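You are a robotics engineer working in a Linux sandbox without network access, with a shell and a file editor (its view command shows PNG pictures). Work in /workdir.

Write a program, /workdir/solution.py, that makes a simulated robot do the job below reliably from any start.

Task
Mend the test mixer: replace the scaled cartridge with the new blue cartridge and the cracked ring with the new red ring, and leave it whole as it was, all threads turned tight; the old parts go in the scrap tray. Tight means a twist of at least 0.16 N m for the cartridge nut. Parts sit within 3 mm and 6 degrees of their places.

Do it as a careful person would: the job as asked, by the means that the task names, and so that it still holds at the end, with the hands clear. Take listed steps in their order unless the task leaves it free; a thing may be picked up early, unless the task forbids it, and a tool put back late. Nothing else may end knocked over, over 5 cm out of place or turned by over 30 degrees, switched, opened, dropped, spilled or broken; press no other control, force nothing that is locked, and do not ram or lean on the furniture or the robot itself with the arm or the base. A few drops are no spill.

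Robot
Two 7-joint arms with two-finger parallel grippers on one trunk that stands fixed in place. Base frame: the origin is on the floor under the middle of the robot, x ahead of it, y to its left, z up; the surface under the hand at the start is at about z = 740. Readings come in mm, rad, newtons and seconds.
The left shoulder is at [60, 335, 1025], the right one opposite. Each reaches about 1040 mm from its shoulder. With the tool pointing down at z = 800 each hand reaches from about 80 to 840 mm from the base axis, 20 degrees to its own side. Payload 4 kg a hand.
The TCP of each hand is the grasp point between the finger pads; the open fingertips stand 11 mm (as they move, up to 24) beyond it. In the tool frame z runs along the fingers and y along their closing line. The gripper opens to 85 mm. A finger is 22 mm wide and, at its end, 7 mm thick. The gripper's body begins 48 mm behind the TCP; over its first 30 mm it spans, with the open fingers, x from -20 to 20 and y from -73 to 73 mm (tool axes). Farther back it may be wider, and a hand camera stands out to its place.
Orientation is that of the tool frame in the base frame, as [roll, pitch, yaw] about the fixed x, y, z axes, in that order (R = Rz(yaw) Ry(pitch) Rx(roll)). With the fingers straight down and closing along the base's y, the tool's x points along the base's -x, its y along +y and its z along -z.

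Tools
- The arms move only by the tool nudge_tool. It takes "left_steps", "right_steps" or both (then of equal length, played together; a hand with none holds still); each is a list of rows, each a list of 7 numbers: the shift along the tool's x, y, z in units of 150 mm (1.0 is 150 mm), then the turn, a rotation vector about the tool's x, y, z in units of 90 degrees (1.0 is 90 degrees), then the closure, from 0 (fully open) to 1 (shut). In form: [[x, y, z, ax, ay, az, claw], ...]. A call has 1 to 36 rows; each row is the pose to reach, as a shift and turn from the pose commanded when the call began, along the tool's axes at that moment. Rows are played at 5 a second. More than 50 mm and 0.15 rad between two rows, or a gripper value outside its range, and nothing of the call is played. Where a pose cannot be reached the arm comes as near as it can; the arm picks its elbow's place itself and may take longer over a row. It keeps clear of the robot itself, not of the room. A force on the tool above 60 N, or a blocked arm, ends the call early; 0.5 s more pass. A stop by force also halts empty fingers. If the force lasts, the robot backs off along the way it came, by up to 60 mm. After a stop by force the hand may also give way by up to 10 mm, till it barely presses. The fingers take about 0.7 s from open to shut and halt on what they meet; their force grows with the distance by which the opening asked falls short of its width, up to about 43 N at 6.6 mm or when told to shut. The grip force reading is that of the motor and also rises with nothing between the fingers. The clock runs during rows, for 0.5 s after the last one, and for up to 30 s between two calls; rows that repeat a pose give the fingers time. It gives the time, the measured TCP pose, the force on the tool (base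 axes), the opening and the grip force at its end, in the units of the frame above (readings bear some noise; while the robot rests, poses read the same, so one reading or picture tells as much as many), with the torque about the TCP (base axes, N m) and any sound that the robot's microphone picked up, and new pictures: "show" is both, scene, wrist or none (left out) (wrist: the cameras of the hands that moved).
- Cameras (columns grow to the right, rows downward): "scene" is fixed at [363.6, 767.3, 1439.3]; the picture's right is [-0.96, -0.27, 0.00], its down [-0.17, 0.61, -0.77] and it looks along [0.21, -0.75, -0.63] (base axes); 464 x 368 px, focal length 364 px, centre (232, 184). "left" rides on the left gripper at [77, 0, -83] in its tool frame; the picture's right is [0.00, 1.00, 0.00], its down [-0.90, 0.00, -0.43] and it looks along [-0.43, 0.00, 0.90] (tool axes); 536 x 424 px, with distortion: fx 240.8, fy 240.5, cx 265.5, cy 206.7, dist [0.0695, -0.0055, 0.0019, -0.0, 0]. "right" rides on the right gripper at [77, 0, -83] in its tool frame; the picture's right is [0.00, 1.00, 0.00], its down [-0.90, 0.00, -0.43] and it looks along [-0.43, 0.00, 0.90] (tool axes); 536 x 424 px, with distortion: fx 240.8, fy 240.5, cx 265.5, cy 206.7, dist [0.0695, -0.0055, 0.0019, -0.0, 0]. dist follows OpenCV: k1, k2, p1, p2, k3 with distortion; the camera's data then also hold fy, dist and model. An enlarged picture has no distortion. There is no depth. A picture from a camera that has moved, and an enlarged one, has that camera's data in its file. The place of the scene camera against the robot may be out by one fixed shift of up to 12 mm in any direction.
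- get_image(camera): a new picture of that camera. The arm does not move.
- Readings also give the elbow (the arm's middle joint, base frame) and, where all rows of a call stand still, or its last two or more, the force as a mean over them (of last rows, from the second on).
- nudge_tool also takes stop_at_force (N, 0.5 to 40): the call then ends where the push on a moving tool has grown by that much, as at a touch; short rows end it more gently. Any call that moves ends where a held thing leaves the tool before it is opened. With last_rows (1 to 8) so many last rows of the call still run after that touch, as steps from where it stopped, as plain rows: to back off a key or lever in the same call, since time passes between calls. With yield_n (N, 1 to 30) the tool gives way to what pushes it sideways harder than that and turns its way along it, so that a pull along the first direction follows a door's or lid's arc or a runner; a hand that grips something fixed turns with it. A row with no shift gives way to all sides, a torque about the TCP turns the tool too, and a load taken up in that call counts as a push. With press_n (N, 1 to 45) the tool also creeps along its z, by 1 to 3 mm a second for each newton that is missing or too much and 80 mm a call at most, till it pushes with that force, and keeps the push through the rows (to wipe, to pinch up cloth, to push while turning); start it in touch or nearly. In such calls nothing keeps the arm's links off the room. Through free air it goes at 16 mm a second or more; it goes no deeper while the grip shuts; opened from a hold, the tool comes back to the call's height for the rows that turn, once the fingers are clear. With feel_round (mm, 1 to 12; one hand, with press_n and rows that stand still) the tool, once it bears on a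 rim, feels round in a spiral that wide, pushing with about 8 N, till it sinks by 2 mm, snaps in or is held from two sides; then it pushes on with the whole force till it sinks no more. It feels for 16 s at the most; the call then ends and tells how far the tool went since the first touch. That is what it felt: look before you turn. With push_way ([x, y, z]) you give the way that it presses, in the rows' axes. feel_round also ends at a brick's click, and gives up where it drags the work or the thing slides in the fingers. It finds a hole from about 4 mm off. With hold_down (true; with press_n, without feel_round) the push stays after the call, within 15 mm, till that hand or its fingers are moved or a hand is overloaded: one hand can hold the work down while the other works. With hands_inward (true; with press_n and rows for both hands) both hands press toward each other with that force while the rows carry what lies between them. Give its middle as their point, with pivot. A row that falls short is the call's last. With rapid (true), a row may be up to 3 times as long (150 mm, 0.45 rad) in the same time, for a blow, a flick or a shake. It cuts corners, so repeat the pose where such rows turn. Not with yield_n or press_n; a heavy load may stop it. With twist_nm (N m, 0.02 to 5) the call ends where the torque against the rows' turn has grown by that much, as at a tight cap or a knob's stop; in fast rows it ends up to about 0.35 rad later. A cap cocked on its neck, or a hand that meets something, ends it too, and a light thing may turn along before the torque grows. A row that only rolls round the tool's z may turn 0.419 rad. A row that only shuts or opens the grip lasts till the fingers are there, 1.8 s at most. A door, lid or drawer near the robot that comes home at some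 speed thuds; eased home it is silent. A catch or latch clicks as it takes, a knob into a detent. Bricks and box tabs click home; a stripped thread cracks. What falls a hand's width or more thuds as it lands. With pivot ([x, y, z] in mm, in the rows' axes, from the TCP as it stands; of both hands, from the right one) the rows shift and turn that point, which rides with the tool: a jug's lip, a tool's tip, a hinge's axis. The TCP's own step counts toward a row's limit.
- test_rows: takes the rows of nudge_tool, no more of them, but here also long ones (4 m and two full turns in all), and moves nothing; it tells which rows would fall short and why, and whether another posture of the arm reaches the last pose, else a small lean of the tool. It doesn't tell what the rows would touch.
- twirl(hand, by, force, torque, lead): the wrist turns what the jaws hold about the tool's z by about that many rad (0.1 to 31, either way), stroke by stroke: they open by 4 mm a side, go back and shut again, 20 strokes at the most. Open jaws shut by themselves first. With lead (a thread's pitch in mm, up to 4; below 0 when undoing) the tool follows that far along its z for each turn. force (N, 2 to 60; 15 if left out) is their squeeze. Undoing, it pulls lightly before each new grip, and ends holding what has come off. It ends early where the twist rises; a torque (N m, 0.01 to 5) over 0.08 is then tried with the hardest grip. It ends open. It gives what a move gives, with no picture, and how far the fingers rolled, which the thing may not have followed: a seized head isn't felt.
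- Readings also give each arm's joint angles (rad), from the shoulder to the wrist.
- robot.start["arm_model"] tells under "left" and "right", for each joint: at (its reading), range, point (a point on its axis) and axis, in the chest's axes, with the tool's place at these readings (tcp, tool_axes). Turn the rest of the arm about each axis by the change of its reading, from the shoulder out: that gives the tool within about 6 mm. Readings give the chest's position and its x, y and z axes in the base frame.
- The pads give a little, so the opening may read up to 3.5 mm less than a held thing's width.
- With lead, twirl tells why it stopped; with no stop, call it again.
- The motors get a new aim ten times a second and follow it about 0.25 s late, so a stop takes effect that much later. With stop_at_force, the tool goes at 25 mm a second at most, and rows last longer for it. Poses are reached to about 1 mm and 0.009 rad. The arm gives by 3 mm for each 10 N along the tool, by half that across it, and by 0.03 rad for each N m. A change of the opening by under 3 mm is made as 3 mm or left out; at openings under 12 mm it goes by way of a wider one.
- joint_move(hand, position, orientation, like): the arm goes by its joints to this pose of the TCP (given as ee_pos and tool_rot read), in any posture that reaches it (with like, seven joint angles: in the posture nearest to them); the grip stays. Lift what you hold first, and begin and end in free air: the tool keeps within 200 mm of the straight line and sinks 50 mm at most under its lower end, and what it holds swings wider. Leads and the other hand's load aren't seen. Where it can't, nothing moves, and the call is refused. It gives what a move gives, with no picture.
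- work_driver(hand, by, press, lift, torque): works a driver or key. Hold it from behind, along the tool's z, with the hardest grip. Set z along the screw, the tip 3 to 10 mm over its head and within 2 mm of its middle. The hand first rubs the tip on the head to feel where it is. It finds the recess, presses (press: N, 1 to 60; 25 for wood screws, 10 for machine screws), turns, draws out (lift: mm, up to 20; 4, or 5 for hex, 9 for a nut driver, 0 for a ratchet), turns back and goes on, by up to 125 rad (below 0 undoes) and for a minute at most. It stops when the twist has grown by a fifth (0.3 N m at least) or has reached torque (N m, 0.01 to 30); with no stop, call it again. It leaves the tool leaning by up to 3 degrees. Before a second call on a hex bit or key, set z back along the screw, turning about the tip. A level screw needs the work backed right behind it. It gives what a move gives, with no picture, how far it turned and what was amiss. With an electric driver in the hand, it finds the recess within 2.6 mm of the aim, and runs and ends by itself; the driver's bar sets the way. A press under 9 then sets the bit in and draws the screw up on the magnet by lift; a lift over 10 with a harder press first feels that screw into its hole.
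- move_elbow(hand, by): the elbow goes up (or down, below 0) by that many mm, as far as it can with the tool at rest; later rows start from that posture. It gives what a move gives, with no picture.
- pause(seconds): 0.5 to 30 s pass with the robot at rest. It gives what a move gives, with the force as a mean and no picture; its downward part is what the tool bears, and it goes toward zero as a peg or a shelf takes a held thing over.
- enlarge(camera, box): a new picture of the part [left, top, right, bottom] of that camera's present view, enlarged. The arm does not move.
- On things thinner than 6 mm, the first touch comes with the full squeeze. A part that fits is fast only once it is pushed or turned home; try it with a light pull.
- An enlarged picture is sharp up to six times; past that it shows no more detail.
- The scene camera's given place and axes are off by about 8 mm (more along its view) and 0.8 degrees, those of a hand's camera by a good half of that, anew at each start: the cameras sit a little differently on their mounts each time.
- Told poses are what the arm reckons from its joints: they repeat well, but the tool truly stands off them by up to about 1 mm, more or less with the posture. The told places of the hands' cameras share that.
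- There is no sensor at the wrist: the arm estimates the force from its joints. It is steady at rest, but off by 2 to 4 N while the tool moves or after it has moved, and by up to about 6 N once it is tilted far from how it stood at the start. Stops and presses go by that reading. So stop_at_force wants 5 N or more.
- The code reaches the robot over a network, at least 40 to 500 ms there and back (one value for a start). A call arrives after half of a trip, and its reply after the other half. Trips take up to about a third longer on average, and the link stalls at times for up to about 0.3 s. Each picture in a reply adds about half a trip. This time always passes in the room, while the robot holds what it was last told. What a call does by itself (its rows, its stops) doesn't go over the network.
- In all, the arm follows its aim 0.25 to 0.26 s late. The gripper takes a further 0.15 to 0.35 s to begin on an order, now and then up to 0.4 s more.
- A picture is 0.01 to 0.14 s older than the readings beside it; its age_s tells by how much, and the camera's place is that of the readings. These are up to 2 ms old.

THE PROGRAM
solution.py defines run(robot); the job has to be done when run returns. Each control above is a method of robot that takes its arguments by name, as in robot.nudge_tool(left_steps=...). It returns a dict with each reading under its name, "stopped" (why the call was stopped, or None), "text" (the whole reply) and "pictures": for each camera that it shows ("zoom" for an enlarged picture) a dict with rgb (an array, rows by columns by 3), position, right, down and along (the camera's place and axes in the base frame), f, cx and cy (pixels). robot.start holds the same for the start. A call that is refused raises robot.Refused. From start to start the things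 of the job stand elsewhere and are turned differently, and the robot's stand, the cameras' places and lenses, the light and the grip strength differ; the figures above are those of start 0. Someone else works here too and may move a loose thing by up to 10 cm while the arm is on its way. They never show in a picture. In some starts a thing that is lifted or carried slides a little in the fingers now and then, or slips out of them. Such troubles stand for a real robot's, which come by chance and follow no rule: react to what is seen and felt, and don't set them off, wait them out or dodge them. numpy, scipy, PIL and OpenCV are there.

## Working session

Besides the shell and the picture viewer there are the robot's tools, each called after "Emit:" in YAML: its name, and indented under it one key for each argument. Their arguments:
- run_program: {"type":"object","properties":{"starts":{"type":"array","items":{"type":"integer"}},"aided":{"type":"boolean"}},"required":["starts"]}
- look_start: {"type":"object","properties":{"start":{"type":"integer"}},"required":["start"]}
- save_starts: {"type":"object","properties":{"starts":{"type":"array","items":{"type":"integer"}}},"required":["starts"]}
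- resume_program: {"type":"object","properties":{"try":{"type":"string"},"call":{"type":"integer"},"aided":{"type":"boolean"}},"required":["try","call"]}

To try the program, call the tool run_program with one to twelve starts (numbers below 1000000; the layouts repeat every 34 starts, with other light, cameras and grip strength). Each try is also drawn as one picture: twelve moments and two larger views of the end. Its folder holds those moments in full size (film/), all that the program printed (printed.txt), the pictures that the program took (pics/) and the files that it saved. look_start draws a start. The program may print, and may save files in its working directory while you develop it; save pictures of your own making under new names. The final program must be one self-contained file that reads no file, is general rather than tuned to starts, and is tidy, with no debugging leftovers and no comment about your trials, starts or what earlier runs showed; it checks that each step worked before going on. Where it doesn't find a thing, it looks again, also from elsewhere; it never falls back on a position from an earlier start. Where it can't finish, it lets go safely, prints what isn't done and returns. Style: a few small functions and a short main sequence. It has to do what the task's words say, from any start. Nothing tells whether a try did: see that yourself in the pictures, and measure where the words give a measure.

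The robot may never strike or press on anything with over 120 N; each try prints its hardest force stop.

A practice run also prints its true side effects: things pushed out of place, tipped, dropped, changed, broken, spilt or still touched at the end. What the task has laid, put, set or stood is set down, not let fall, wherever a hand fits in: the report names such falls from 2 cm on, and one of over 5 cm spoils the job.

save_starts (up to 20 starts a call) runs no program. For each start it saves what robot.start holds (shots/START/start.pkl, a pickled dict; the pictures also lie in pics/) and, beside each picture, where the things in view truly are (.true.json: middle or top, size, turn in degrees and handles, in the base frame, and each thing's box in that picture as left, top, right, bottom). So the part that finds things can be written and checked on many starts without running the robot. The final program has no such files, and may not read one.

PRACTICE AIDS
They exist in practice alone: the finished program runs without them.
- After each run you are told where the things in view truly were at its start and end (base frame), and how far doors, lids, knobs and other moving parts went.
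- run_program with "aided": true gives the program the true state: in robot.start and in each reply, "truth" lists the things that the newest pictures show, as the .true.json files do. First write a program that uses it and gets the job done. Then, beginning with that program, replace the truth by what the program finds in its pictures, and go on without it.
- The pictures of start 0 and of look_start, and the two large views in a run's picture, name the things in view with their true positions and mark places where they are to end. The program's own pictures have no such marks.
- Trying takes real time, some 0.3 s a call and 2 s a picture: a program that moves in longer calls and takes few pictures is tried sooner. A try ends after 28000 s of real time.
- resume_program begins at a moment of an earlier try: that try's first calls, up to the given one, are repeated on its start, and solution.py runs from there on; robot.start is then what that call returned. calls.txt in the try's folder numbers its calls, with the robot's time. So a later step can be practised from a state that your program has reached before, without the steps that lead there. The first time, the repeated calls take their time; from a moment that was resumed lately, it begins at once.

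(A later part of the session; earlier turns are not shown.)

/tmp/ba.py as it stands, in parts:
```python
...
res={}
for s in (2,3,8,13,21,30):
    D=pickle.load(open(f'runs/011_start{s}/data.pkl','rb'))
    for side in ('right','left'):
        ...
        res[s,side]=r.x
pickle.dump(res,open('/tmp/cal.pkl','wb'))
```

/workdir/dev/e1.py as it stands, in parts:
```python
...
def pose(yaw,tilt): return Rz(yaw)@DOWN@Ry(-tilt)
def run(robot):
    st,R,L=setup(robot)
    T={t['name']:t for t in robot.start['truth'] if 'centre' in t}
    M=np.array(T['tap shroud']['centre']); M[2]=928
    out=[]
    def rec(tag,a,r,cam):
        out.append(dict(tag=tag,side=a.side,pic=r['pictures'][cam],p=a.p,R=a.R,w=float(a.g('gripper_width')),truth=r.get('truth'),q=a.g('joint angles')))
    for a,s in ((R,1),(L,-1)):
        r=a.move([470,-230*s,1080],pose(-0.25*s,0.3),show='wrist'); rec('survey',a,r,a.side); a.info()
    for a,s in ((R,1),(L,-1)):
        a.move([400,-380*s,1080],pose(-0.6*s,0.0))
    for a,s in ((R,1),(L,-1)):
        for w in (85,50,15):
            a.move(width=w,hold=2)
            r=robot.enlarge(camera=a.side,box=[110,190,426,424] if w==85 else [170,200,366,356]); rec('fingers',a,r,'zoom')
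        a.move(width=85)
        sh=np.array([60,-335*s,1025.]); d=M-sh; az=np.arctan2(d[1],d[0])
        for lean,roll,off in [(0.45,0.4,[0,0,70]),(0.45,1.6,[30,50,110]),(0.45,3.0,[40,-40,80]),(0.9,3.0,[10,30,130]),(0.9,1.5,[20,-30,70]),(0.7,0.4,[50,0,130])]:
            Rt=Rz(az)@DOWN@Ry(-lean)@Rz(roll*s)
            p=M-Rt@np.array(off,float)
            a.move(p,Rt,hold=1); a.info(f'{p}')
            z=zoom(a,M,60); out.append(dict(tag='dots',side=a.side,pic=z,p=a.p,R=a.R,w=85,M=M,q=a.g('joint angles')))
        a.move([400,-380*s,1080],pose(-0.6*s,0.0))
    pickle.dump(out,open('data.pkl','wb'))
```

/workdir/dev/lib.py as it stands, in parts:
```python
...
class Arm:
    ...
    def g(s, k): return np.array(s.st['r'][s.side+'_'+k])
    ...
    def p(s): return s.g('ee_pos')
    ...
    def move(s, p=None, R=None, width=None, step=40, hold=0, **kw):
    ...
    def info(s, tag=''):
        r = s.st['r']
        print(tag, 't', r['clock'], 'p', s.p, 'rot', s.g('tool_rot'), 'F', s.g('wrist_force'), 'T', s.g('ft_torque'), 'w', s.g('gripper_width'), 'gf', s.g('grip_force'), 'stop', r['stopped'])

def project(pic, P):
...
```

```bash
cd /workdir; python3 - <<'E'
s=open('dev/e1.py').read()
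s=s.replace("a.info(f'{p}')","pass").replace("; a.info()","").replace("(85,50,15)","()")
s=s.replace("    pickle.dump(out","""    sc=robot.start['pictures']['scene']
    for yaw in (0.27,0.27+np.pi/2):
      for w in (85,40):
        L.move([430,230,860],pose(yaw,0),width=w,hold=2)
        u,v=project(sc,L.p+[0,0,90])[0]
        r=robot.enlarge(camera='scene',box=[int(u-90),int(v-80),int(u+90),int(v+62)]); rec('hand',L,r,'zoom')
    for w in (85,56,45,35,20,0):
        L.move([400,200,790],pose(0.3,0),width=w,hold=3)
        L.move([400,200,740],stop_at_force=6); print(w,L.g('gripper_width'),L.p,L.g('wrist_force'))
        L.move([400,200,790])
    pickle.dump(out""")
open('dev/e2.py','w').write(s)
E
cat dev/lib.py dev/e2.py > solution.py
```

```text
(no output)
```

Emit:
run_program:
  starts: [0]
  aided: true

```text
start 0: the program ran to its end; ended at 98 s after 58 calls; force stops 0; side effects: none; picture: runs/012_start0/film.png
truly, at the start (base frame, mm): blue cartridge middle [760.0, -128.0, 774.0], turned 128.0 degrees; red ring middle [521.0, -303.0, 745.0], turned -178.0 degrees; tap shroud middle [630.0, 0.0, 878.0], turned -90.0 degrees; mixer lever middle [595.0, 0.0, 916.0], turned -90.0 degrees; scrap tray top [607.0, 352.0, 744.0], turned -110.0 degrees; scrap tray middle [607.0, 352.0, 757.0], turned -110.0 degrees
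truly, at the end (base frame, mm): blue cartridge middle [760.0, -128.0, 774.0], turned 128.0 degrees; red ring middle [521.0, -303.0, 745.0], turned -178.0 degrees; tap shroud middle [630.0, 0.0, 878.0], turned -90.0 degrees; mixer lever middle [595.0, 0.0, 916.0], turned -90.0 degrees; scrap tray top [607.0, 352.0, 744.0], turned -110.0 degrees; scrap tray middle [607.0, 352.0, 757.0], turned -110.0 degrees
85 85.2 [399.8 200.3 751.1] [-2.   1.3  2.2]
56 56.4 [400.7 200.2 760.2] [-2.   0.9  2.8]
45 45.1 [400.4 201.1 762. ] [-0.7  0.9  4.1]
35 35.3 [400.4 200.  763.2] [-2.4  1.   3.3]
20 20.4 [400.3 199.6 764.5] [-1.9  1.9  2.6]
0 0.0 [400.  200.  764.3] [-1.2  0.8  3. ]
```

```bash
cd /workdir; sed -i 's/for s in (2,3,8,13,21,30):/for s in (0,):/; s/011_start/012_start/; s#/tmp/cal.pkl#/tmp/cal0.pkl#' /tmp/ba.py; python3 /tmp/ba.py; cat > /tmp/v.py <<'E'
import pickle,numpy as np,cv2
from PIL import Image
exec(open('dev/lib.py').read())
D=[d for d in pickle.load(open('runs/012_start0/data.pkl','rb')) if d['tag']=='hand']
ims=[]
for k,d in enumerate(D):
    # resample on the tool plane facing the camera
    a=np.arange(-130,130,0.5); z=np.arange(-260,50,0.5)
    A,Z=np.meshgrid(a,z)
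    P=np.stack([A,0*A,Z],-1) if k<2 else np.stack([0*A,A,Z],-1)
    uv=project(d['pic'],P.reshape(-1,3)@d['R'].T+d['p']).astype(np.float32).reshape(*A.shape,2)
    im=cv2.remap(d['pic']['rgb'],uv[...,0],uv[...,1],cv2.INTER_LINEAR)
    im=(255*(im/255.)**0.6).astype(np.uint8)
    for x in range(-120,130,20):
        cv2.line(im,(2*(x+130),0),(2*(x+130),620),(255,255,0) if x else (255,0,0),1); cv2.putText(im,str(x),(2*(x+130),615),0,0.35,(0,0,0))
    for x in range(-260,50,20):
        cv2.line(im,(0,2*(x+260)),(520,2*(x+260)),(255,255,0) if x else (255,0,0),1); cv2.putText(im,str(x),(0,2*(x+260)),0,0.35,(0,0,0))
    ims.append(im)
Image.fromarray(np.hstack(ims)).save('/tmp/a.png')
E
python3 /tmp/v.py
```

```text
0 right 6 t [-2.45  0.01  3.13] w [ 0.29 -0.02  0.1 ] mid-M [-3.63  0.55  1.54] d [ 0.   15.07  0.05] rms 0.08
0 left 6 t [-1.7  -0.79 -3.59] w [ 0.05  0.14 -0.45] mid-M [-4.59  0.71  0.66] d [ 0.02 15.02 -0.02] rms 0.12
```

View /tmp/a.png

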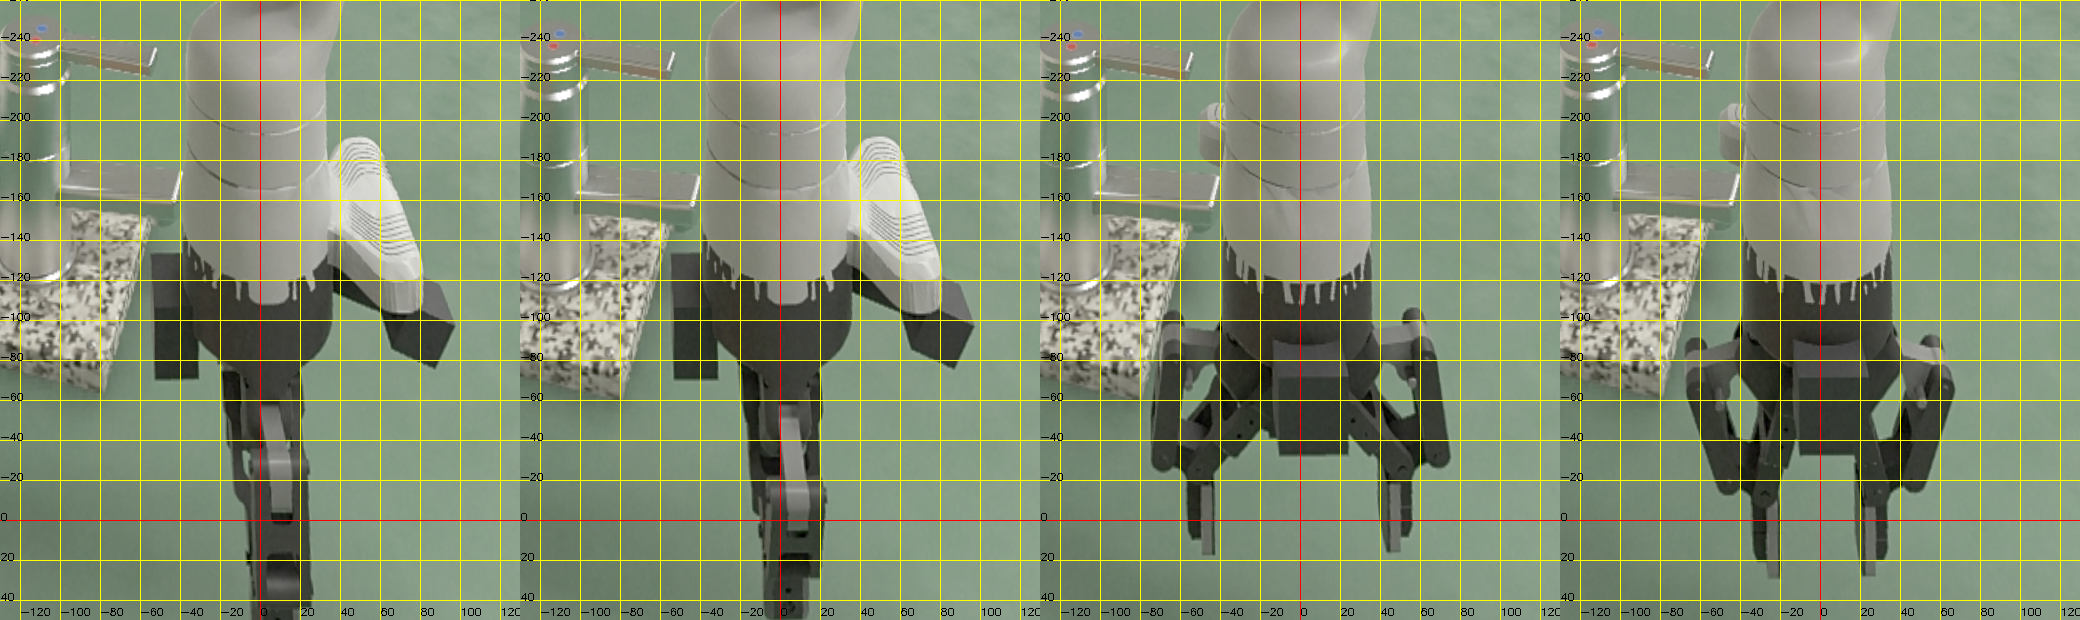

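```bash
cd /workdir; cat > /tmp/dims.py <<'E'
import pickle,numpy as np,cv2
from scipy.spatial.transform import Rotation as Rot
from scipy.ndimage import map_coordinates, maximum_filter
from scipy.optimize import minimize
from PIL import Image
np.set_printoptions(suppress=True,precision=2,linewidth=200)
cal=pickle.load(open('/tmp/cal0.pkl','rb'))
class V:
    def __init__(s,f,side):
        pic=pickle.load(open('runs/'+f+'.pkl','rb'))['pic']; c=cal[0,side]
        A=np.c_[pic['right'],pic['down'],pic['along']]
        s.eye=pic['position']+A@c[:3]; s.A=A@Rot.from_rotvec(c[3:6]).as_matrix(); s.pic=pic
        im=cv2.GaussianBlur(np.sqrt(pic['rgb'].astype(np.float32)),(0,0),1.2)
        gx=cv2.Sobel(im,cv2.CV_32F,1,0)/8; gy=cv2.Sobel(im,cv2.CV_32F,0,1)/8
        s.T=[(gx*gx).sum(2),(gx*gy).sum(2),(gy*gy).sum(2)]
    def proj(s,P):
        d=(P-s.eye)@s.A; return d[...,:2]/d[...,2:]*s.pic['f']+[s.pic['cx'],s.pic['cy']]
    def score(s,x,y,r,z,arc=np.pi):
        a0=np.arctan2(s.eye[1]-y,s.eye[0]-x); a=a0+np.linspace(-arc,arc,72)
        r=np.asarray(r)[...,None]; z=np.asarray(z)[...,None]
        f=lambda r:s.proj(np.stack(np.broadcast_arrays(x+r*np.cos(a),y+r*np.sin(a),z+0*a),-1))
        u=f(r); t=np.gradient(u,axis=-2); t/=np.linalg.norm(t,axis=-1,keepdims=True); nx,ny=-t[...,1],t[...,0]
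        T=[map_coordinates(k,[u[...,1],u[...,0]],order=1) for k in s.T]
        g=np.sqrt(np.maximum(T[0]*nx*nx+2*T[1]*nx*ny+T[2]*ny*ny,0))
        return (g/(g+0.12)).mean(-1)
def scan(name,f,side,xy,ref,rr,zz,n=8):
    v=V(f,side)
    best=max((v.score(xy[0]+dx,xy[1]+dy,ref[0]+dr,ref[1]),dx,dy,dr) for dx in np.arange(-3,3,.4) for dy in np.arange(-3,3,.4) for dr in np.arange(-1.5,1.6,.3))
    o=minimize(lambda p:-v.score(p[0],p[1],p[2],ref[1]),[xy[0]+best[1],xy[1]+best[2],ref[0]+best[3]],method='Nelder-Mead',options=dict(initial_simplex=np.array([xy[0]+best[1],xy[1]+best[2],ref[0]+best[3]])+np.r_[np.zeros((1,3)),np.eye(3)*.2]))
    x,y,r=o.x; print(name,'axis',o.x[:2],'ref r %.2f at z %.1f score %.2f'%(r,ref[1],-o.fun))
    Rr,Z=np.meshgrid(np.arange(*rr,.1),np.arange(*zz,.15))
    for arc in (np.pi,1.2):
        S=v.score(x,y,Rr,Z,arc); pk=np.argwhere((S==maximum_filter(S,9))); pk=sorted(pk,key=lambda k:-S[tuple(k)])[:n]
        print('  arc',round(arc,1),[(round(float(Rr[tuple(k)]),1),round(float(Z[tuple(k)]),1),round(float(S[tuple(k)]),2)) for k in pk])
scan('lever','006_start0/a3','right',(501,-150),(24.5,764),(20,28),(735,770))
scan('lever on mixer','005_start0/mix3','right',(630,0),(24.5,928.3),(20,30),(895,935))
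scan('shroud','006_start0/a4','right',(630,0),(26,904.3),(3,30),(895,925),10)
scan('oldring','006_start0/a7','right',(630,0),(16.5,900.3),(3,27),(880,925),14)
scan('nut on','007_start0/a2','right',(630,0),(23.5,890.3),(3,27),(880,925),14)
scan('nut','008_start0/a2','right',(430,-240),(23.5,776),(8,27),(735,780),8)
scan('oldcart','008_start0/a3','right',(630,0),(16.5,887.3),(3,30),(848,925),16)
scan('neck','008_start0/a7','right',(630,0),(18.5,864.3),(14,30),(845,870),12)
scan('cart','005_start0/cart1','right',(760,-128),(16.5,775),(3,20),(735,812),12)
scan('ring','005_start0/ring1','right',(521,-303),(16.5,750),(8,20),(735,755),6)
E
python3 /tmp/dims.py
```

```text
lever axis [ 500.03 -149.88] ref r 25.66 at z 764.0 score 0.78
  arc 3.1 [(25.7, 763.9, 0.78), (23.7, 767.1, 0.77), (25.8, 756.7, 0.45), (26.1, 747.0, 0.41), (25.2, 753.6, 0.41), (25.5, 742.3, 0.4), (27.0, 750.7, 0.4), (25.7, 743.8, 0.4)]
  arc 1.2 [(23.1, 763.3, 0.76), (23.7, 767.2, 0.76), (25.9, 766.0, 0.69), (25.8, 756.9, 0.62), (24.3, 751.3, 0.59), (24.1, 750.3, 0.59), (24.0, 749.1, 0.58), (22.4, 741.7, 0.58)]
lever on mixer axis [630.88  -0.32] ref r 24.46 at z 928.3 score 0.79
  arc 3.1 [(24.5, 928.3, 0.79), (26.4, 924.7, 0.74), (27.5, 922.9, 0.69), (29.4, 919.7, 0.61), (29.4, 918.4, 0.61), (22.6, 931.7, 0.54), (29.9, 908.9, 0.5), (29.9, 910.1, 0.49)]
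  arc 1.2 [(24.0, 924.7, 0.75), (24.4, 928.0, 0.74), (25.7, 932.5, 0.69), (20.9, 914.2, 0.68), (21.2, 915.2, 0.68), (21.5, 916.1, 0.68), (27.8, 934.6, 0.65), (26.5, 904.6, 0.59)]
shroud axis [630.55   0.44] ref r 25.72 at z 904.3 score 0.81
  arc 3.1 [(4.5, 918.1, 0.89), (3.4, 919.9, 0.82), (25.7, 904.3, 0.81), (7.2, 903.1, 0.8), (6.4, 901.1, 0.79), (28.3, 901.6, 0.79), (5.5, 902.6, 0.77), (4.5, 900.2, 0.76), (4.1, 905.3, 0.75), (3.5, 906.8, 0.74)]
  arc 1.2 [(7.5, 904.3, 0.9), (3.0, 918.7, 0.86), (4.8, 918.8, 0.86), (25.7, 904.1, 0.85), (4.7, 922.6, 0.8), (4.5, 899.9, 0.79), (4.3, 896.3, 0.76), (8.0, 910.6, 0.71), (7.8, 913.3, 0.69), (6.5, 914.8, 0.69)]
oldring axis [630.39   0.35] ref r 16.88 at z 900.3 score 0.91
  arc 3.1 [(16.9, 900.2, 0.91), (24.4, 890.9, 0.85), (4.6, 918.4, 0.83), (10.5, 898.3, 0.83), (11.3, 900.7, 0.83), (3.3, 920.0, 0.79), (5.2, 901.9, 0.68), (16.0, 888.5, 0.66), (4.5, 907.1, 0.64), (26.8, 886.4, 0.64), (4.4, 899.9, 0.63), (6.1, 904.0, 0.62), (13.5, 907.6, 0.62), (3.2, 922.7, 0.61)]
  arc 1.2 [(11.3, 900.5, 0.93), (16.8, 899.9, 0.91), (4.2, 917.9, 0.88), (10.0, 897.4, 0.88), (4.9, 919.4, 0.87), (3.0, 919.3, 0.86), (24.7, 892.3, 0.85), (4.2, 899.5, 0.84), (3.3, 882.4, 0.83), (3.0, 896.6, 0.83), (17.1, 892.0, 0.82), (24.3, 889.0, 0.8), (6.0, 888.1, 0.8), (25.3, 888.4, 0.73)]
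nut on axis [630.52   0.39] ref r 24.70 at z 890.3 score 0.86
  arc 3.1 [(24.7, 890.3, 0.86), (11.0, 899.2, 0.8), (4.3, 918.7, 0.76), (3.2, 920.3, 0.74), (11.7, 893.0, 0.7), (5.5, 903.1, 0.69), (12.2, 895.6, 0.68), (11.4, 897.2, 0.67), (4.3, 908.5, 0.67), (4.3, 900.2, 0.66), (4.5, 901.0, 0.66), (11.3, 889.6, 0.66), (6.4, 904.9, 0.61), (4.3, 905.2, 0.61)]
  arc 1.2 [(11.6, 890.6, 0.91), (11.0, 890.9, 0.9), (11.2, 899.6, 0.89), (12.0, 893.5, 0.88), (4.6, 919.1, 0.85), (25.0, 892.9, 0.84), (3.8, 917.6, 0.84), (3.0, 919.9, 0.84), (24.3, 890.8, 0.83), (3.9, 899.3, 0.83), (23.6, 884.3, 0.71), (25.4, 888.2, 0.71), (25.9, 890.8, 0.7), (23.3, 881.6, 0.7)]
nut axis [ 430.31 -240.36] ref r 24.61 at z 776.0 score 0.87
  arc 3.1 [(11.5, 776.5, 0.94), (24.6, 775.9, 0.87), (8.1, 768.4, 0.62), (9.8, 772.2, 0.62), (9.1, 770.5, 0.62), (8.6, 769.5, 0.61), (24.0, 737.4, 0.6), (16.9, 750.4, 0.59)]
  arc 1.2 [(11.6, 776.7, 0.95), (24.6, 775.9, 0.89), (24.7, 772.2, 0.84), (23.8, 771.1, 0.83), (23.6, 770.4, 0.83), (23.2, 767.8, 0.82), (8.0, 768.3, 0.81), (24.7, 740.8, 0.75)]
oldcart axis [629.73   0.15] ref r 17.42 at z 887.3 score 0.82
  arc 3.1 [(4.5, 919.5, 0.87), (17.4, 887.1, 0.82), (3.3, 920.9, 0.82), (11.0, 899.9, 0.77), (20.0, 881.7, 0.7), (16.6, 889.1, 0.67), (5.3, 903.3, 0.66), (19.2, 883.7, 0.66), (21.0, 867.2, 0.64), (4.4, 901.2, 0.63), (4.6, 908.1, 0.62), (6.0, 905.0, 0.62), (21.5, 857.7, 0.62), (18.1, 870.3, 0.62), (17.5, 865.7, 0.62), (20.2, 868.7, 0.62)]
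  arc 1.2 [(17.6, 868.5, 0.91), (17.1, 864.8, 0.9), (16.9, 864.0, 0.9), (4.3, 919.2, 0.89), (16.0, 861.5, 0.89), (21.2, 856.4, 0.87), (3.0, 920.3, 0.86), (11.6, 848.0, 0.85), (11.0, 899.9, 0.85), (12.6, 851.1, 0.84), (4.1, 900.5, 0.83), (13.7, 854.3, 0.83), (13.2, 852.5, 0.83), (17.5, 887.6, 0.83), (19.9, 867.5, 0.82), (21.0, 867.3, 0.8)]
neck axis [631.15   0.45] ref r 18.46 at z 864.3 score 0.89
  arc 3.1 [(18.5, 864.2, 0.89), (21.6, 862.7, 0.85), (28.6, 848.9, 0.82), (28.1, 850.1, 0.82), (20.5, 864.2, 0.78), (20.6, 865.4, 0.78), (22.1, 855.6, 0.74), (19.3, 847.4, 0.74), (29.9, 845.7, 0.73), (19.1, 869.0, 0.73), (18.3, 850.8, 0.72), (20.5, 845.0, 0.7)]
  arc 1.2 [(18.4, 863.7, 0.91), (18.5, 864.5, 0.91), (21.9, 853.7, 0.85), (28.5, 854.0, 0.82), (21.9, 866.1, 0.82), (28.2, 850.8, 0.81), (21.7, 863.4, 0.81), (28.2, 845.3, 0.8), (28.5, 848.6, 0.8), (28.3, 846.5, 0.8), (20.2, 853.4, 0.76), (20.5, 864.2, 0.76)]
cart axis [ 760.6 -128.3] ref r 17.51 at z 775.0 score 0.83
  arc 3.1 [(4.5, 807.6, 0.87), (17.5, 775.0, 0.83), (11.0, 787.6, 0.83), (3.2, 808.8, 0.76), (5.3, 791.2, 0.74), (5.9, 792.9, 0.71), (12.0, 779.7, 0.7), (11.1, 776.2, 0.69), (16.7, 776.7, 0.69), (4.4, 796.9, 0.69), (11.9, 784.3, 0.69), (4.7, 795.4, 0.68)]
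  arc 1.2 [(11.0, 776.2, 0.93), (4.0, 806.4, 0.89), (4.1, 788.4, 0.87), (11.3, 788.4, 0.86), (3.0, 756.6, 0.85), (17.7, 775.6, 0.83), (17.4, 743.7, 0.82), (3.0, 808.2, 0.81), (5.9, 763.3, 0.81), (4.9, 811.6, 0.77), (5.5, 743.2, 0.7), (3.0, 736.8, 0.69)]
ring axis [ 521.18 -303.  ] ref r 16.87 at z 750.0 score 0.90
  arc 3.1 [(11.3, 750.6, 0.91), (16.9, 750.0, 0.9), (18.5, 746.5, 0.66), (9.7, 745.5, 0.66), (16.9, 740.5, 0.65), (14.8, 735.0, 0.61)]
  arc 1.2 [(11.3, 750.4, 0.93), (16.9, 750.1, 0.89), (17.0, 741.4, 0.85), (8.0, 741.9, 0.69), (11.5, 735.3, 0.59), (13.3, 735.0, 0.47)]
```

```bash
cd /workdir; cat > dev/p1_parts.py <<'E'
"""Mend the test mixer: take it apart, swap its cartridge and ring, and build it up again.

Lengths are in mm and angles in rad, in the base frame unless told otherwise. A pose is a
position and a rotation matrix. A part's pose is the middle of its foot, with z along its axis.
"""
from collections import namedtuple

import cv2
import numpy as np
from scipy.optimize import least_squares
from scipy.spatial import cKDTree
from scipy.spatial.transform import Rotation

Pose = namedtuple("Pose", "p R")
UP = np.array([0.0, 0.0, 1.0])
TABLE = 740.0


class Trouble(Exception):
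    """A step did not work out."""


# ---------------------------------------------------------------- geometry

def turn(vector):
    return Rotation.from_rotvec(vector).as_matrix()


def yawed(angle):
    return turn(UP * angle)


def heading(vector):
    return np.arctan2(vector[1], vector[0])


def lifted(pose, by):
    return Pose(pose.p + UP * by, pose.R)


def place(pose, points):
    """Points given in a pose's own frame, in the outer frame."""
    return np.asarray(points, float) @ pose.R.T + pose.p


def compose(outer, inner):
    return Pose(place(outer, inner.p), outer.R @ inner.R)


def invert(pose):
    return Pose(-pose.R.T @ pose.p, pose.R.T)


def slant(pose):
    """The angle between a pose's z axis and the vertical."""
    return np.arccos(np.clip(pose.R[2, 2], -1, 1))


def lattice(*axes):
    return np.stack(np.meshgrid(*axes, indexing="ij"), -1).reshape(-1, len(axes)).astype(float)


def circle(radius, z, count):
    a = np.arange(count) * 2 * np.pi / count
    return np.c_[radius * np.cos(a), radius * np.sin(a), np.full(count, float(z))]


def fingertip(width):
    """How far the fingertips stand beyond the TCP at an opening."""
    return np.interp(width, [20, 35, 45, 56, 70, 85], [24.4, 23.2, 22.0, 20.2, 16.5, 11.1])


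# ---------------------------------------------------------------- the parts

class Part:
    """A turned part.

    outline: (radius, height) of its outer edges, from the foot up; bore: the radius of the hole
    in its top; patch: (radius, height) of a circle that shows its colour; tips: how far over its
    foot the fingertips go; pinch: the height of the middle of the pads' touch; seat: its foot's
    height over the mixer body's shoulder when fitted; mouth: that height where its close fit
    begins; push: the force that sends it home.
    """

    def __init__(self, name, colour, outline, bore, patch, tips, pinch, seat, mouth, push):
        self.name, self.colour, self.outline = name, colour, np.array(outline, float)
        self.bore, self.patch, self.tips, self.pinch = bore, patch, tips, pinch
        self.seat, self.mouth, self.push = seat, mouth, push
        self.radius, self.height = self.outline.max(0)
        self.is_lever = name == "lever"
        self.pose = None
        self.fitted = False

    def radius_at(self, z):
        r, heights = self.outline.T
        return np.interp(z, heights + np.arange(len(r)) * 1e-6, r, left=0, right=0)


CARTRIDGE = dict(outline=[(16.3, 0), (17.5, 1.3), (17.5, 34.8), (16.4, 36), (11, 36), (11, 47), (10, 48),
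                          (4.5, 48), (4.5, 66.2), (3.3, 67.4)],
                 bore=0, patch=(14, 36), tips=16, pinch=25, seat=0, mouth=12, push=15)
RING = dict(outline=[(17, 0), (17, 10)], bore=11.3, patch=(14, 10), tips=1.5, pinch=6, seat=38, mouth=48, push=8)
NUT = dict(outline=[(24.6, 0), (24.6, 36)], bore=11.5, patch=(18, 36), tips=12, pinch=24, seat=2, mouth=16, push=6)
SHROUD = dict(outline=[(28, 0), (28, 49.7), (25.7, 52)], bore=7.5, patch=(17, 52),
              tips=19, pinch=35, seat=0, mouth=38, push=25)
LEVER = dict(outline=[(26, 0), (26, 22.3), (24.3, 24)], bore=0, patch=(18, 24),
             tips=3, pinch=13, seat=52, mouth=67.5, push=28)
BODY = dict(outline=[(28, -30), (28, 0), (21.6, 0), (21.6, 11), (20.5, 12)], bore=18.5, patch=(19.5, 12),
            tips=0, pinch=6, seat=0, mouth=0, push=0)
DOTS = np.array([[4.0, -7.5, 24.2], [4.0, 7.5, 24.2]])  # red and blue; the lever's x runs along its handle
DOT_RADIUS = 4.0
SHOULDER = 112.0  # of the mixer's body, over the table
E
cat > dev/p2_see.py <<'E'


# ---------------------------------------------------------------- pictures

class View:
    """An enlarged (so undistorted) picture of a hand's camera, with the mount's error taken out."""

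    def __init__(self, picture, error, tool, width):
        self.picture, self.tool, self.width = picture, tool, width
        self.rgb, self.f = picture["rgb"], picture["f"]
        self.centre = np.array([picture["cx"], picture["cy"]])
        axes = np.c_[picture["right"], picture["down"], picture["along"]]
        self.camera = Pose(picture["position"] + axes @ error[:3], axes @ turn(error[3:]))
        self.fields = {}

    def project(self, points):
        d = (points - self.camera.p) @ self.camera.R
        return d[..., :2] / np.maximum(d[..., 2:], 1.0) * self.f + self.centre

    def on_level(self, pixels, z):
        """Where the rays through some pixels meet the height z."""
        d = (np.atleast_2d(pixels) - self.centre) / self.f
        rays = np.c_[d, np.ones(len(d))] @ self.camera.R.T
        return self.camera.p + rays * ((z - self.camera.p[2]) / np.minimum(rays[:, 2], -1e-6))[:, None]

    def sample(self, image, points):
        """An image's values at a table of points; 0 outside the picture."""
        return cv2.remap(image, self.project(points).astype(np.float32), None, cv2.INTER_LINEAR)

    def shows(self, points):
        """Which points lie in the picture and are not behind the fingers."""
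        pixels = self.project(points)
        inside = ((pixels > 3) & (pixels < np.array(self.rgb.shape[1::-1]) - 4)).all(-1)
        to_tool = invert(self.tool)
        eye = place(to_tool, self.camera.p)
        rays = place(to_tool, points) - eye
        tip, half = fingertip(self.width), self.width / 2
        for level in np.arange(-12, 13, 3.0):
            along = (level - eye[0]) / np.where(rays[:, 0] < -1e-6, rays[:, 0], -1e-6)
            y, z = np.abs(eye[1] + along * rays[:, 1]), eye[2] + along * rays[:, 2]
            outside = half + 12 + np.clip(tip - 20 - z, 0, 60)
            inside &= ~((along < 1.02) & (z < tip + 1) & ((y > half - 0.7) | (z < -45)) & (y < outside))
        return inside

    def mask(self, colour):
        """1 where the picture has a colour, else 0."""
        r, g, b = cv2.split(cv2.GaussianBlur(self.rgb.astype(np.float32), (0, 0), 0.9) + 2)
        green = (2 * g - r - b > 0.36 * g) & (g > 1.08 * r) & (g > 1.1 * b) & (g > 25)
        red = (r > 1.7 * g) & (r > 1.7 * b) & (r > 45)
        blue = (b > 1.35 * r) & (b > 1.08 * g) & (b > 35)
        return {"green": green, "red": red, "blue": blue,
                "brass": (r > 1.9 * b) & (g > 1.5 * b) & (r > 0.95 * g) & ~red & (r > 40),
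                "tan": (r > 1.25 * b) & (r > 1.03 * g) & ~red & (r > 35),
                "grey": ~(green | red | blue)}[colour].astype(np.float32)

    def edge_field(self, blur):
        """The strength of edges at a blur (pixels), as a vector at twice their normal's angle."""
        blur = round(max(blur, 1.0), 1)
        if blur not in self.fields:
            image = cv2.GaussianBlur(np.sqrt(self.rgb.astype(np.float32)), (0, 0), blur)
            gx, gy = (cv2.Sobel(image, cv2.CV_32F, *axis) * blur / 8 for axis in ((1, 0), (0, 1)))
            xx, xy, yy = (gx * gx).sum(2), (gx * gy).sum(2), (gy * gy).sum(2)
            size = np.sqrt(xx + yy) + 1e-6
            self.fields[blur] = np.dstack([xx - yy, 2 * xy]) / (size * (size + 0.2))[..., None]
        return self.fields[blur]


def visible_edges(view, part, pose, floor):
    """Points on the edges that a part shows in a view and their tangents, in the part's frame.

    Nothing shows below the height floor over the part's foot.
    """
    eye = place(invert(pose), view.camera.p)
    rims = [circle(r, z, int(10 + 2 * r)) for r, z in part.outline]
    if part.bore:
        rims.append(circle(part.bore, part.height, int(10 + 3 * part.bore)))
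    if part.is_lever:
        rims += [circle(DOT_RADIUS, 0, 24) + dot for dot in DOTS]
    tangents = [np.cross(UP, rim - rim.mean(0)) for rim in rims]
    for (r, low), (r_above, high) in zip(part.outline, part.outline[1:]):
        if r == r_above and np.hypot(*eye[:2]) > r:
            for side in (-1, 1):
                a = heading(eye) + side * np.arccos(r / np.hypot(*eye[:2]))
                rims.append(lattice([r * np.cos(a)], [r * np.sin(a)], np.arange(low + 1.5, high - 1, 2.5)))
                tangents.append(np.tile(UP, (len(rims[-1]), 1)))
    points, tangents = np.vstack(rims), np.vstack(tangents)
    rays = (eye - points) / np.linalg.norm(eye - points, axis=1, keepdims=True)
    path = points[:, None] + rays[:, None] * np.arange(1.0, 70, 1.5)[:, None]
    hidden = (np.hypot(path[..., 0], path[..., 1]) < part.radius_at(path[..., 2]) - 0.25).any(1)
    keep = ~hidden & (points[:, 2] >= floor) & view.shows(place(pose, points))
    return points[keep], tangents[keep] / np.linalg.norm(tangents[keep], axis=1, keepdims=True)


def fit(view, part, guess, spread, axes=np.eye(3), floor=0.0):
    """The pose near a guess at which a part's edges match a picture best, and how well (0 to 1).

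    spread: how far the guess may be out along and about the given axes. The search draws poses
    at random, and narrows down on the best of them while the picture gets sharper.
    """
    pivot = UP * part.pinch
    spread = np.array(spread, float) + 1e-6
    dice = np.random.default_rng(0)
    mean, scatter = np.zeros(6), np.eye(6)
    scale = view.f / np.linalg.norm(view.camera.p - place(guess, pivot))

    def poses(draws):
        R = turn((draws * spread)[..., 3:] @ axes.T) @ guess.R
        return place(guess, pivot) + (draws * spread)[..., :3] @ axes.T - R @ pivot, R

    for blur in (1.6, 1.1, 0.8, 0.55, 0.55, 0.4, 0.4, 0.28, 0.28, 0.2, 0.2, 0.2, 0.2):
        pose = Pose(*poses(mean))
        points, tangents = visible_edges(view, part, pose, floor)
        if len(points) < 25:
            return pose, 0.0
        along = view.project(place(pose, points + 0.1 * tangents)) - view.project(place(pose, points))
        double = 2 * np.arctan2(along[:, 0], -along[:, 1])
        draws = dice.multivariate_normal(mean, scatter, 2500 if blur > 1 else 500)
        p, R = poses(draws)
        field = view.sample(view.edge_field(blur * scale), points @ R.transpose(0, 2, 1) + p[:, None])
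        match = (field[..., 0] * np.cos(double) + field[..., 1] * np.sin(double)).mean(1)
        best = np.argsort(0.002 * (draws ** 2).sum(1) - match)[:25]
        shift, mean = draws[best] - mean, np.average(draws[best], 0, np.arange(25, 0, -1) ** 2)
        scatter = 0.8 * np.cov(draws[best].T) + 0.15 * shift.T @ shift / 25 + 0.1 * scatter
    return Pose(*poses(mean)), match[best[0]]
E
cat > /tmp/t1.py <<'E'
import pickle,time
exec(open('dev/p1_parts.py').read()+open('dev/p2_see.py').read())
from PIL import Image
np.set_printoptions(suppress=True,precision=2,linewidth=200)
cal=pickle.load(open('/tmp/cal0.pkl','rb'))[0,'right'][:6]
ims=[]
def test(f,shape,name,foot,w,inhand=False,floor=0):
    d=pickle.load(open('runs/'+f+'.pkl','rb'))
    v=View(d['pic'],cal,Pose(d['p'],d['R']),w); part=Part(name,'x',**shape)
    rng=np.random.default_rng(1); out=[]
    t=time.time()
    for k in range(8):
        sp=[5,1,5,0.01,0.1,0.02] if inhand else [5,5,1.5,0.01,0.01,0.05]
        e=rng.normal(size=6)*sp
        g=Pose(np.array(foot,float)+e[:3],turn(e[3:])@yawed(np.pi))
        p,s=fit(v,part,g,sp,floor=floor); out.append([*p.p,*np.degrees(p.R[:2,2]),s])
    out=np.array(out); print(f,name,'med',np.median(out,0),'maxdev',np.abs(out-np.median(out,0)).max(0),'%.2fs'%((time.time()-t)/8))
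    im=v.rgb.copy()
    for u in v.project(place(p,visible_edges(v,part,p,floor)[0])): cv2.circle(im,tuple(int(round(x)) for x in u),1,(255,0,255),-1)
    ims.append(im[:420][::-1,::-1])
test('006_start0/a3',LEVER,'lever',(501,-150,740),85)
test('005_start0/mix3',LEVER,'lever',(630,0,904),85)
test('006_start0/a4',SHROUD,'s',(630,0,852),85)
test('006_start0/a7',RING,'r',(630,0,890),85)
test('007_start0/a2',NUT,'n',(630,0,854),85)
test('008_start0/a3',CARTRIDGE,'c',(630,0,852),85,floor=12)
test('008_start0/a7',BODY,'b',(630,0,852),85,floor=-20)
test('005_start0/cart1',CARTRIDGE,'c',(760,-128,740),85)
test('007_start0/a1',RING,'r',(631,0,938),33.1,True)
test('008_start0/a1',NUT,'n',(630,0,929),48.7,True)
test('009_start0/a1',CARTRIDGE,'c',(630,0,959),34.3,True)
test('010_start0/a2',SHROUD,'s',(628,-68,931),55.7,True)
Image.fromarray(np.vstack([np.hstack(ims[i:i+4]) for i in (0,4,8)])).save('/tmp/a.png')
E
python3 /tmp/t1.py
```

```text
006_start0/a3 lever med [ 501.25 -149.76  739.44    0.64    0.05    0.64] maxdev [0.1  0.11 0.07 0.68 0.4  0.  ] 0.18s
005_start0/mix3 lever med [630.23  -0.   904.84  -0.23   0.24   0.58] maxdev [0.17 0.17 0.05 0.72 0.62 0.01] 0.17s
006_start0/a4 s med [629.9    0.5  852.98   0.33  -0.08   0.59] maxdev [0.58 0.13 0.17 0.61 0.16 0.  ] 0.20s
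006_start0/a7 r med [631.19   0.33 889.1   -0.24   0.19   0.74] maxdev [0.26 0.11 0.32 0.55 0.69 0.01] 0.14s
007_start0/a2 n med [630.37   0.62 854.41   0.79   0.09   0.58] maxdev [0.11 0.34 0.29 0.17 0.5  0.  ] 0.16s
008_start0/a3 c med [629.36   0.14 852.42   0.82   0.04   0.63] maxdev [0.3  0.09 0.47 0.44 0.11 0.02] 0.21s
008_start0/a7 b med [630.94   0.5  851.93   0.8    0.04   0.72] maxdev [0.11 0.03 0.23 0.42 0.61 0.01] 0.22s
005_start0/cart1 c med [ 760.06 -128.35  741.79    0.12   -0.05    0.66] maxdev [0.23 0.12 0.13 0.28 0.15 0.  ] 0.20s
007_start0/a1 r med [632.63   0.01 937.07  -2.1   -0.06   0.72] maxdev [0.09 0.06 0.11 0.14 0.5  0.01] 0.15s
008_start0/a1 n med [630.44   0.02 929.64  -0.2   -0.49   0.76] maxdev [0.15 0.33 0.15 0.69 0.78 0.02] 0.19s
009_start0/a1 c med [627.13  -0.5  960.02   2.25   0.26   0.65] maxdev [0.28 0.26 0.21 0.28 0.28 0.02] 0.22s
010_start0/a2 s med [627.46 -68.14 932.07   0.14  -0.15   0.72] maxdev [0.01 0.02 0.03 0.03 0.07 0.01] 0.20s
```

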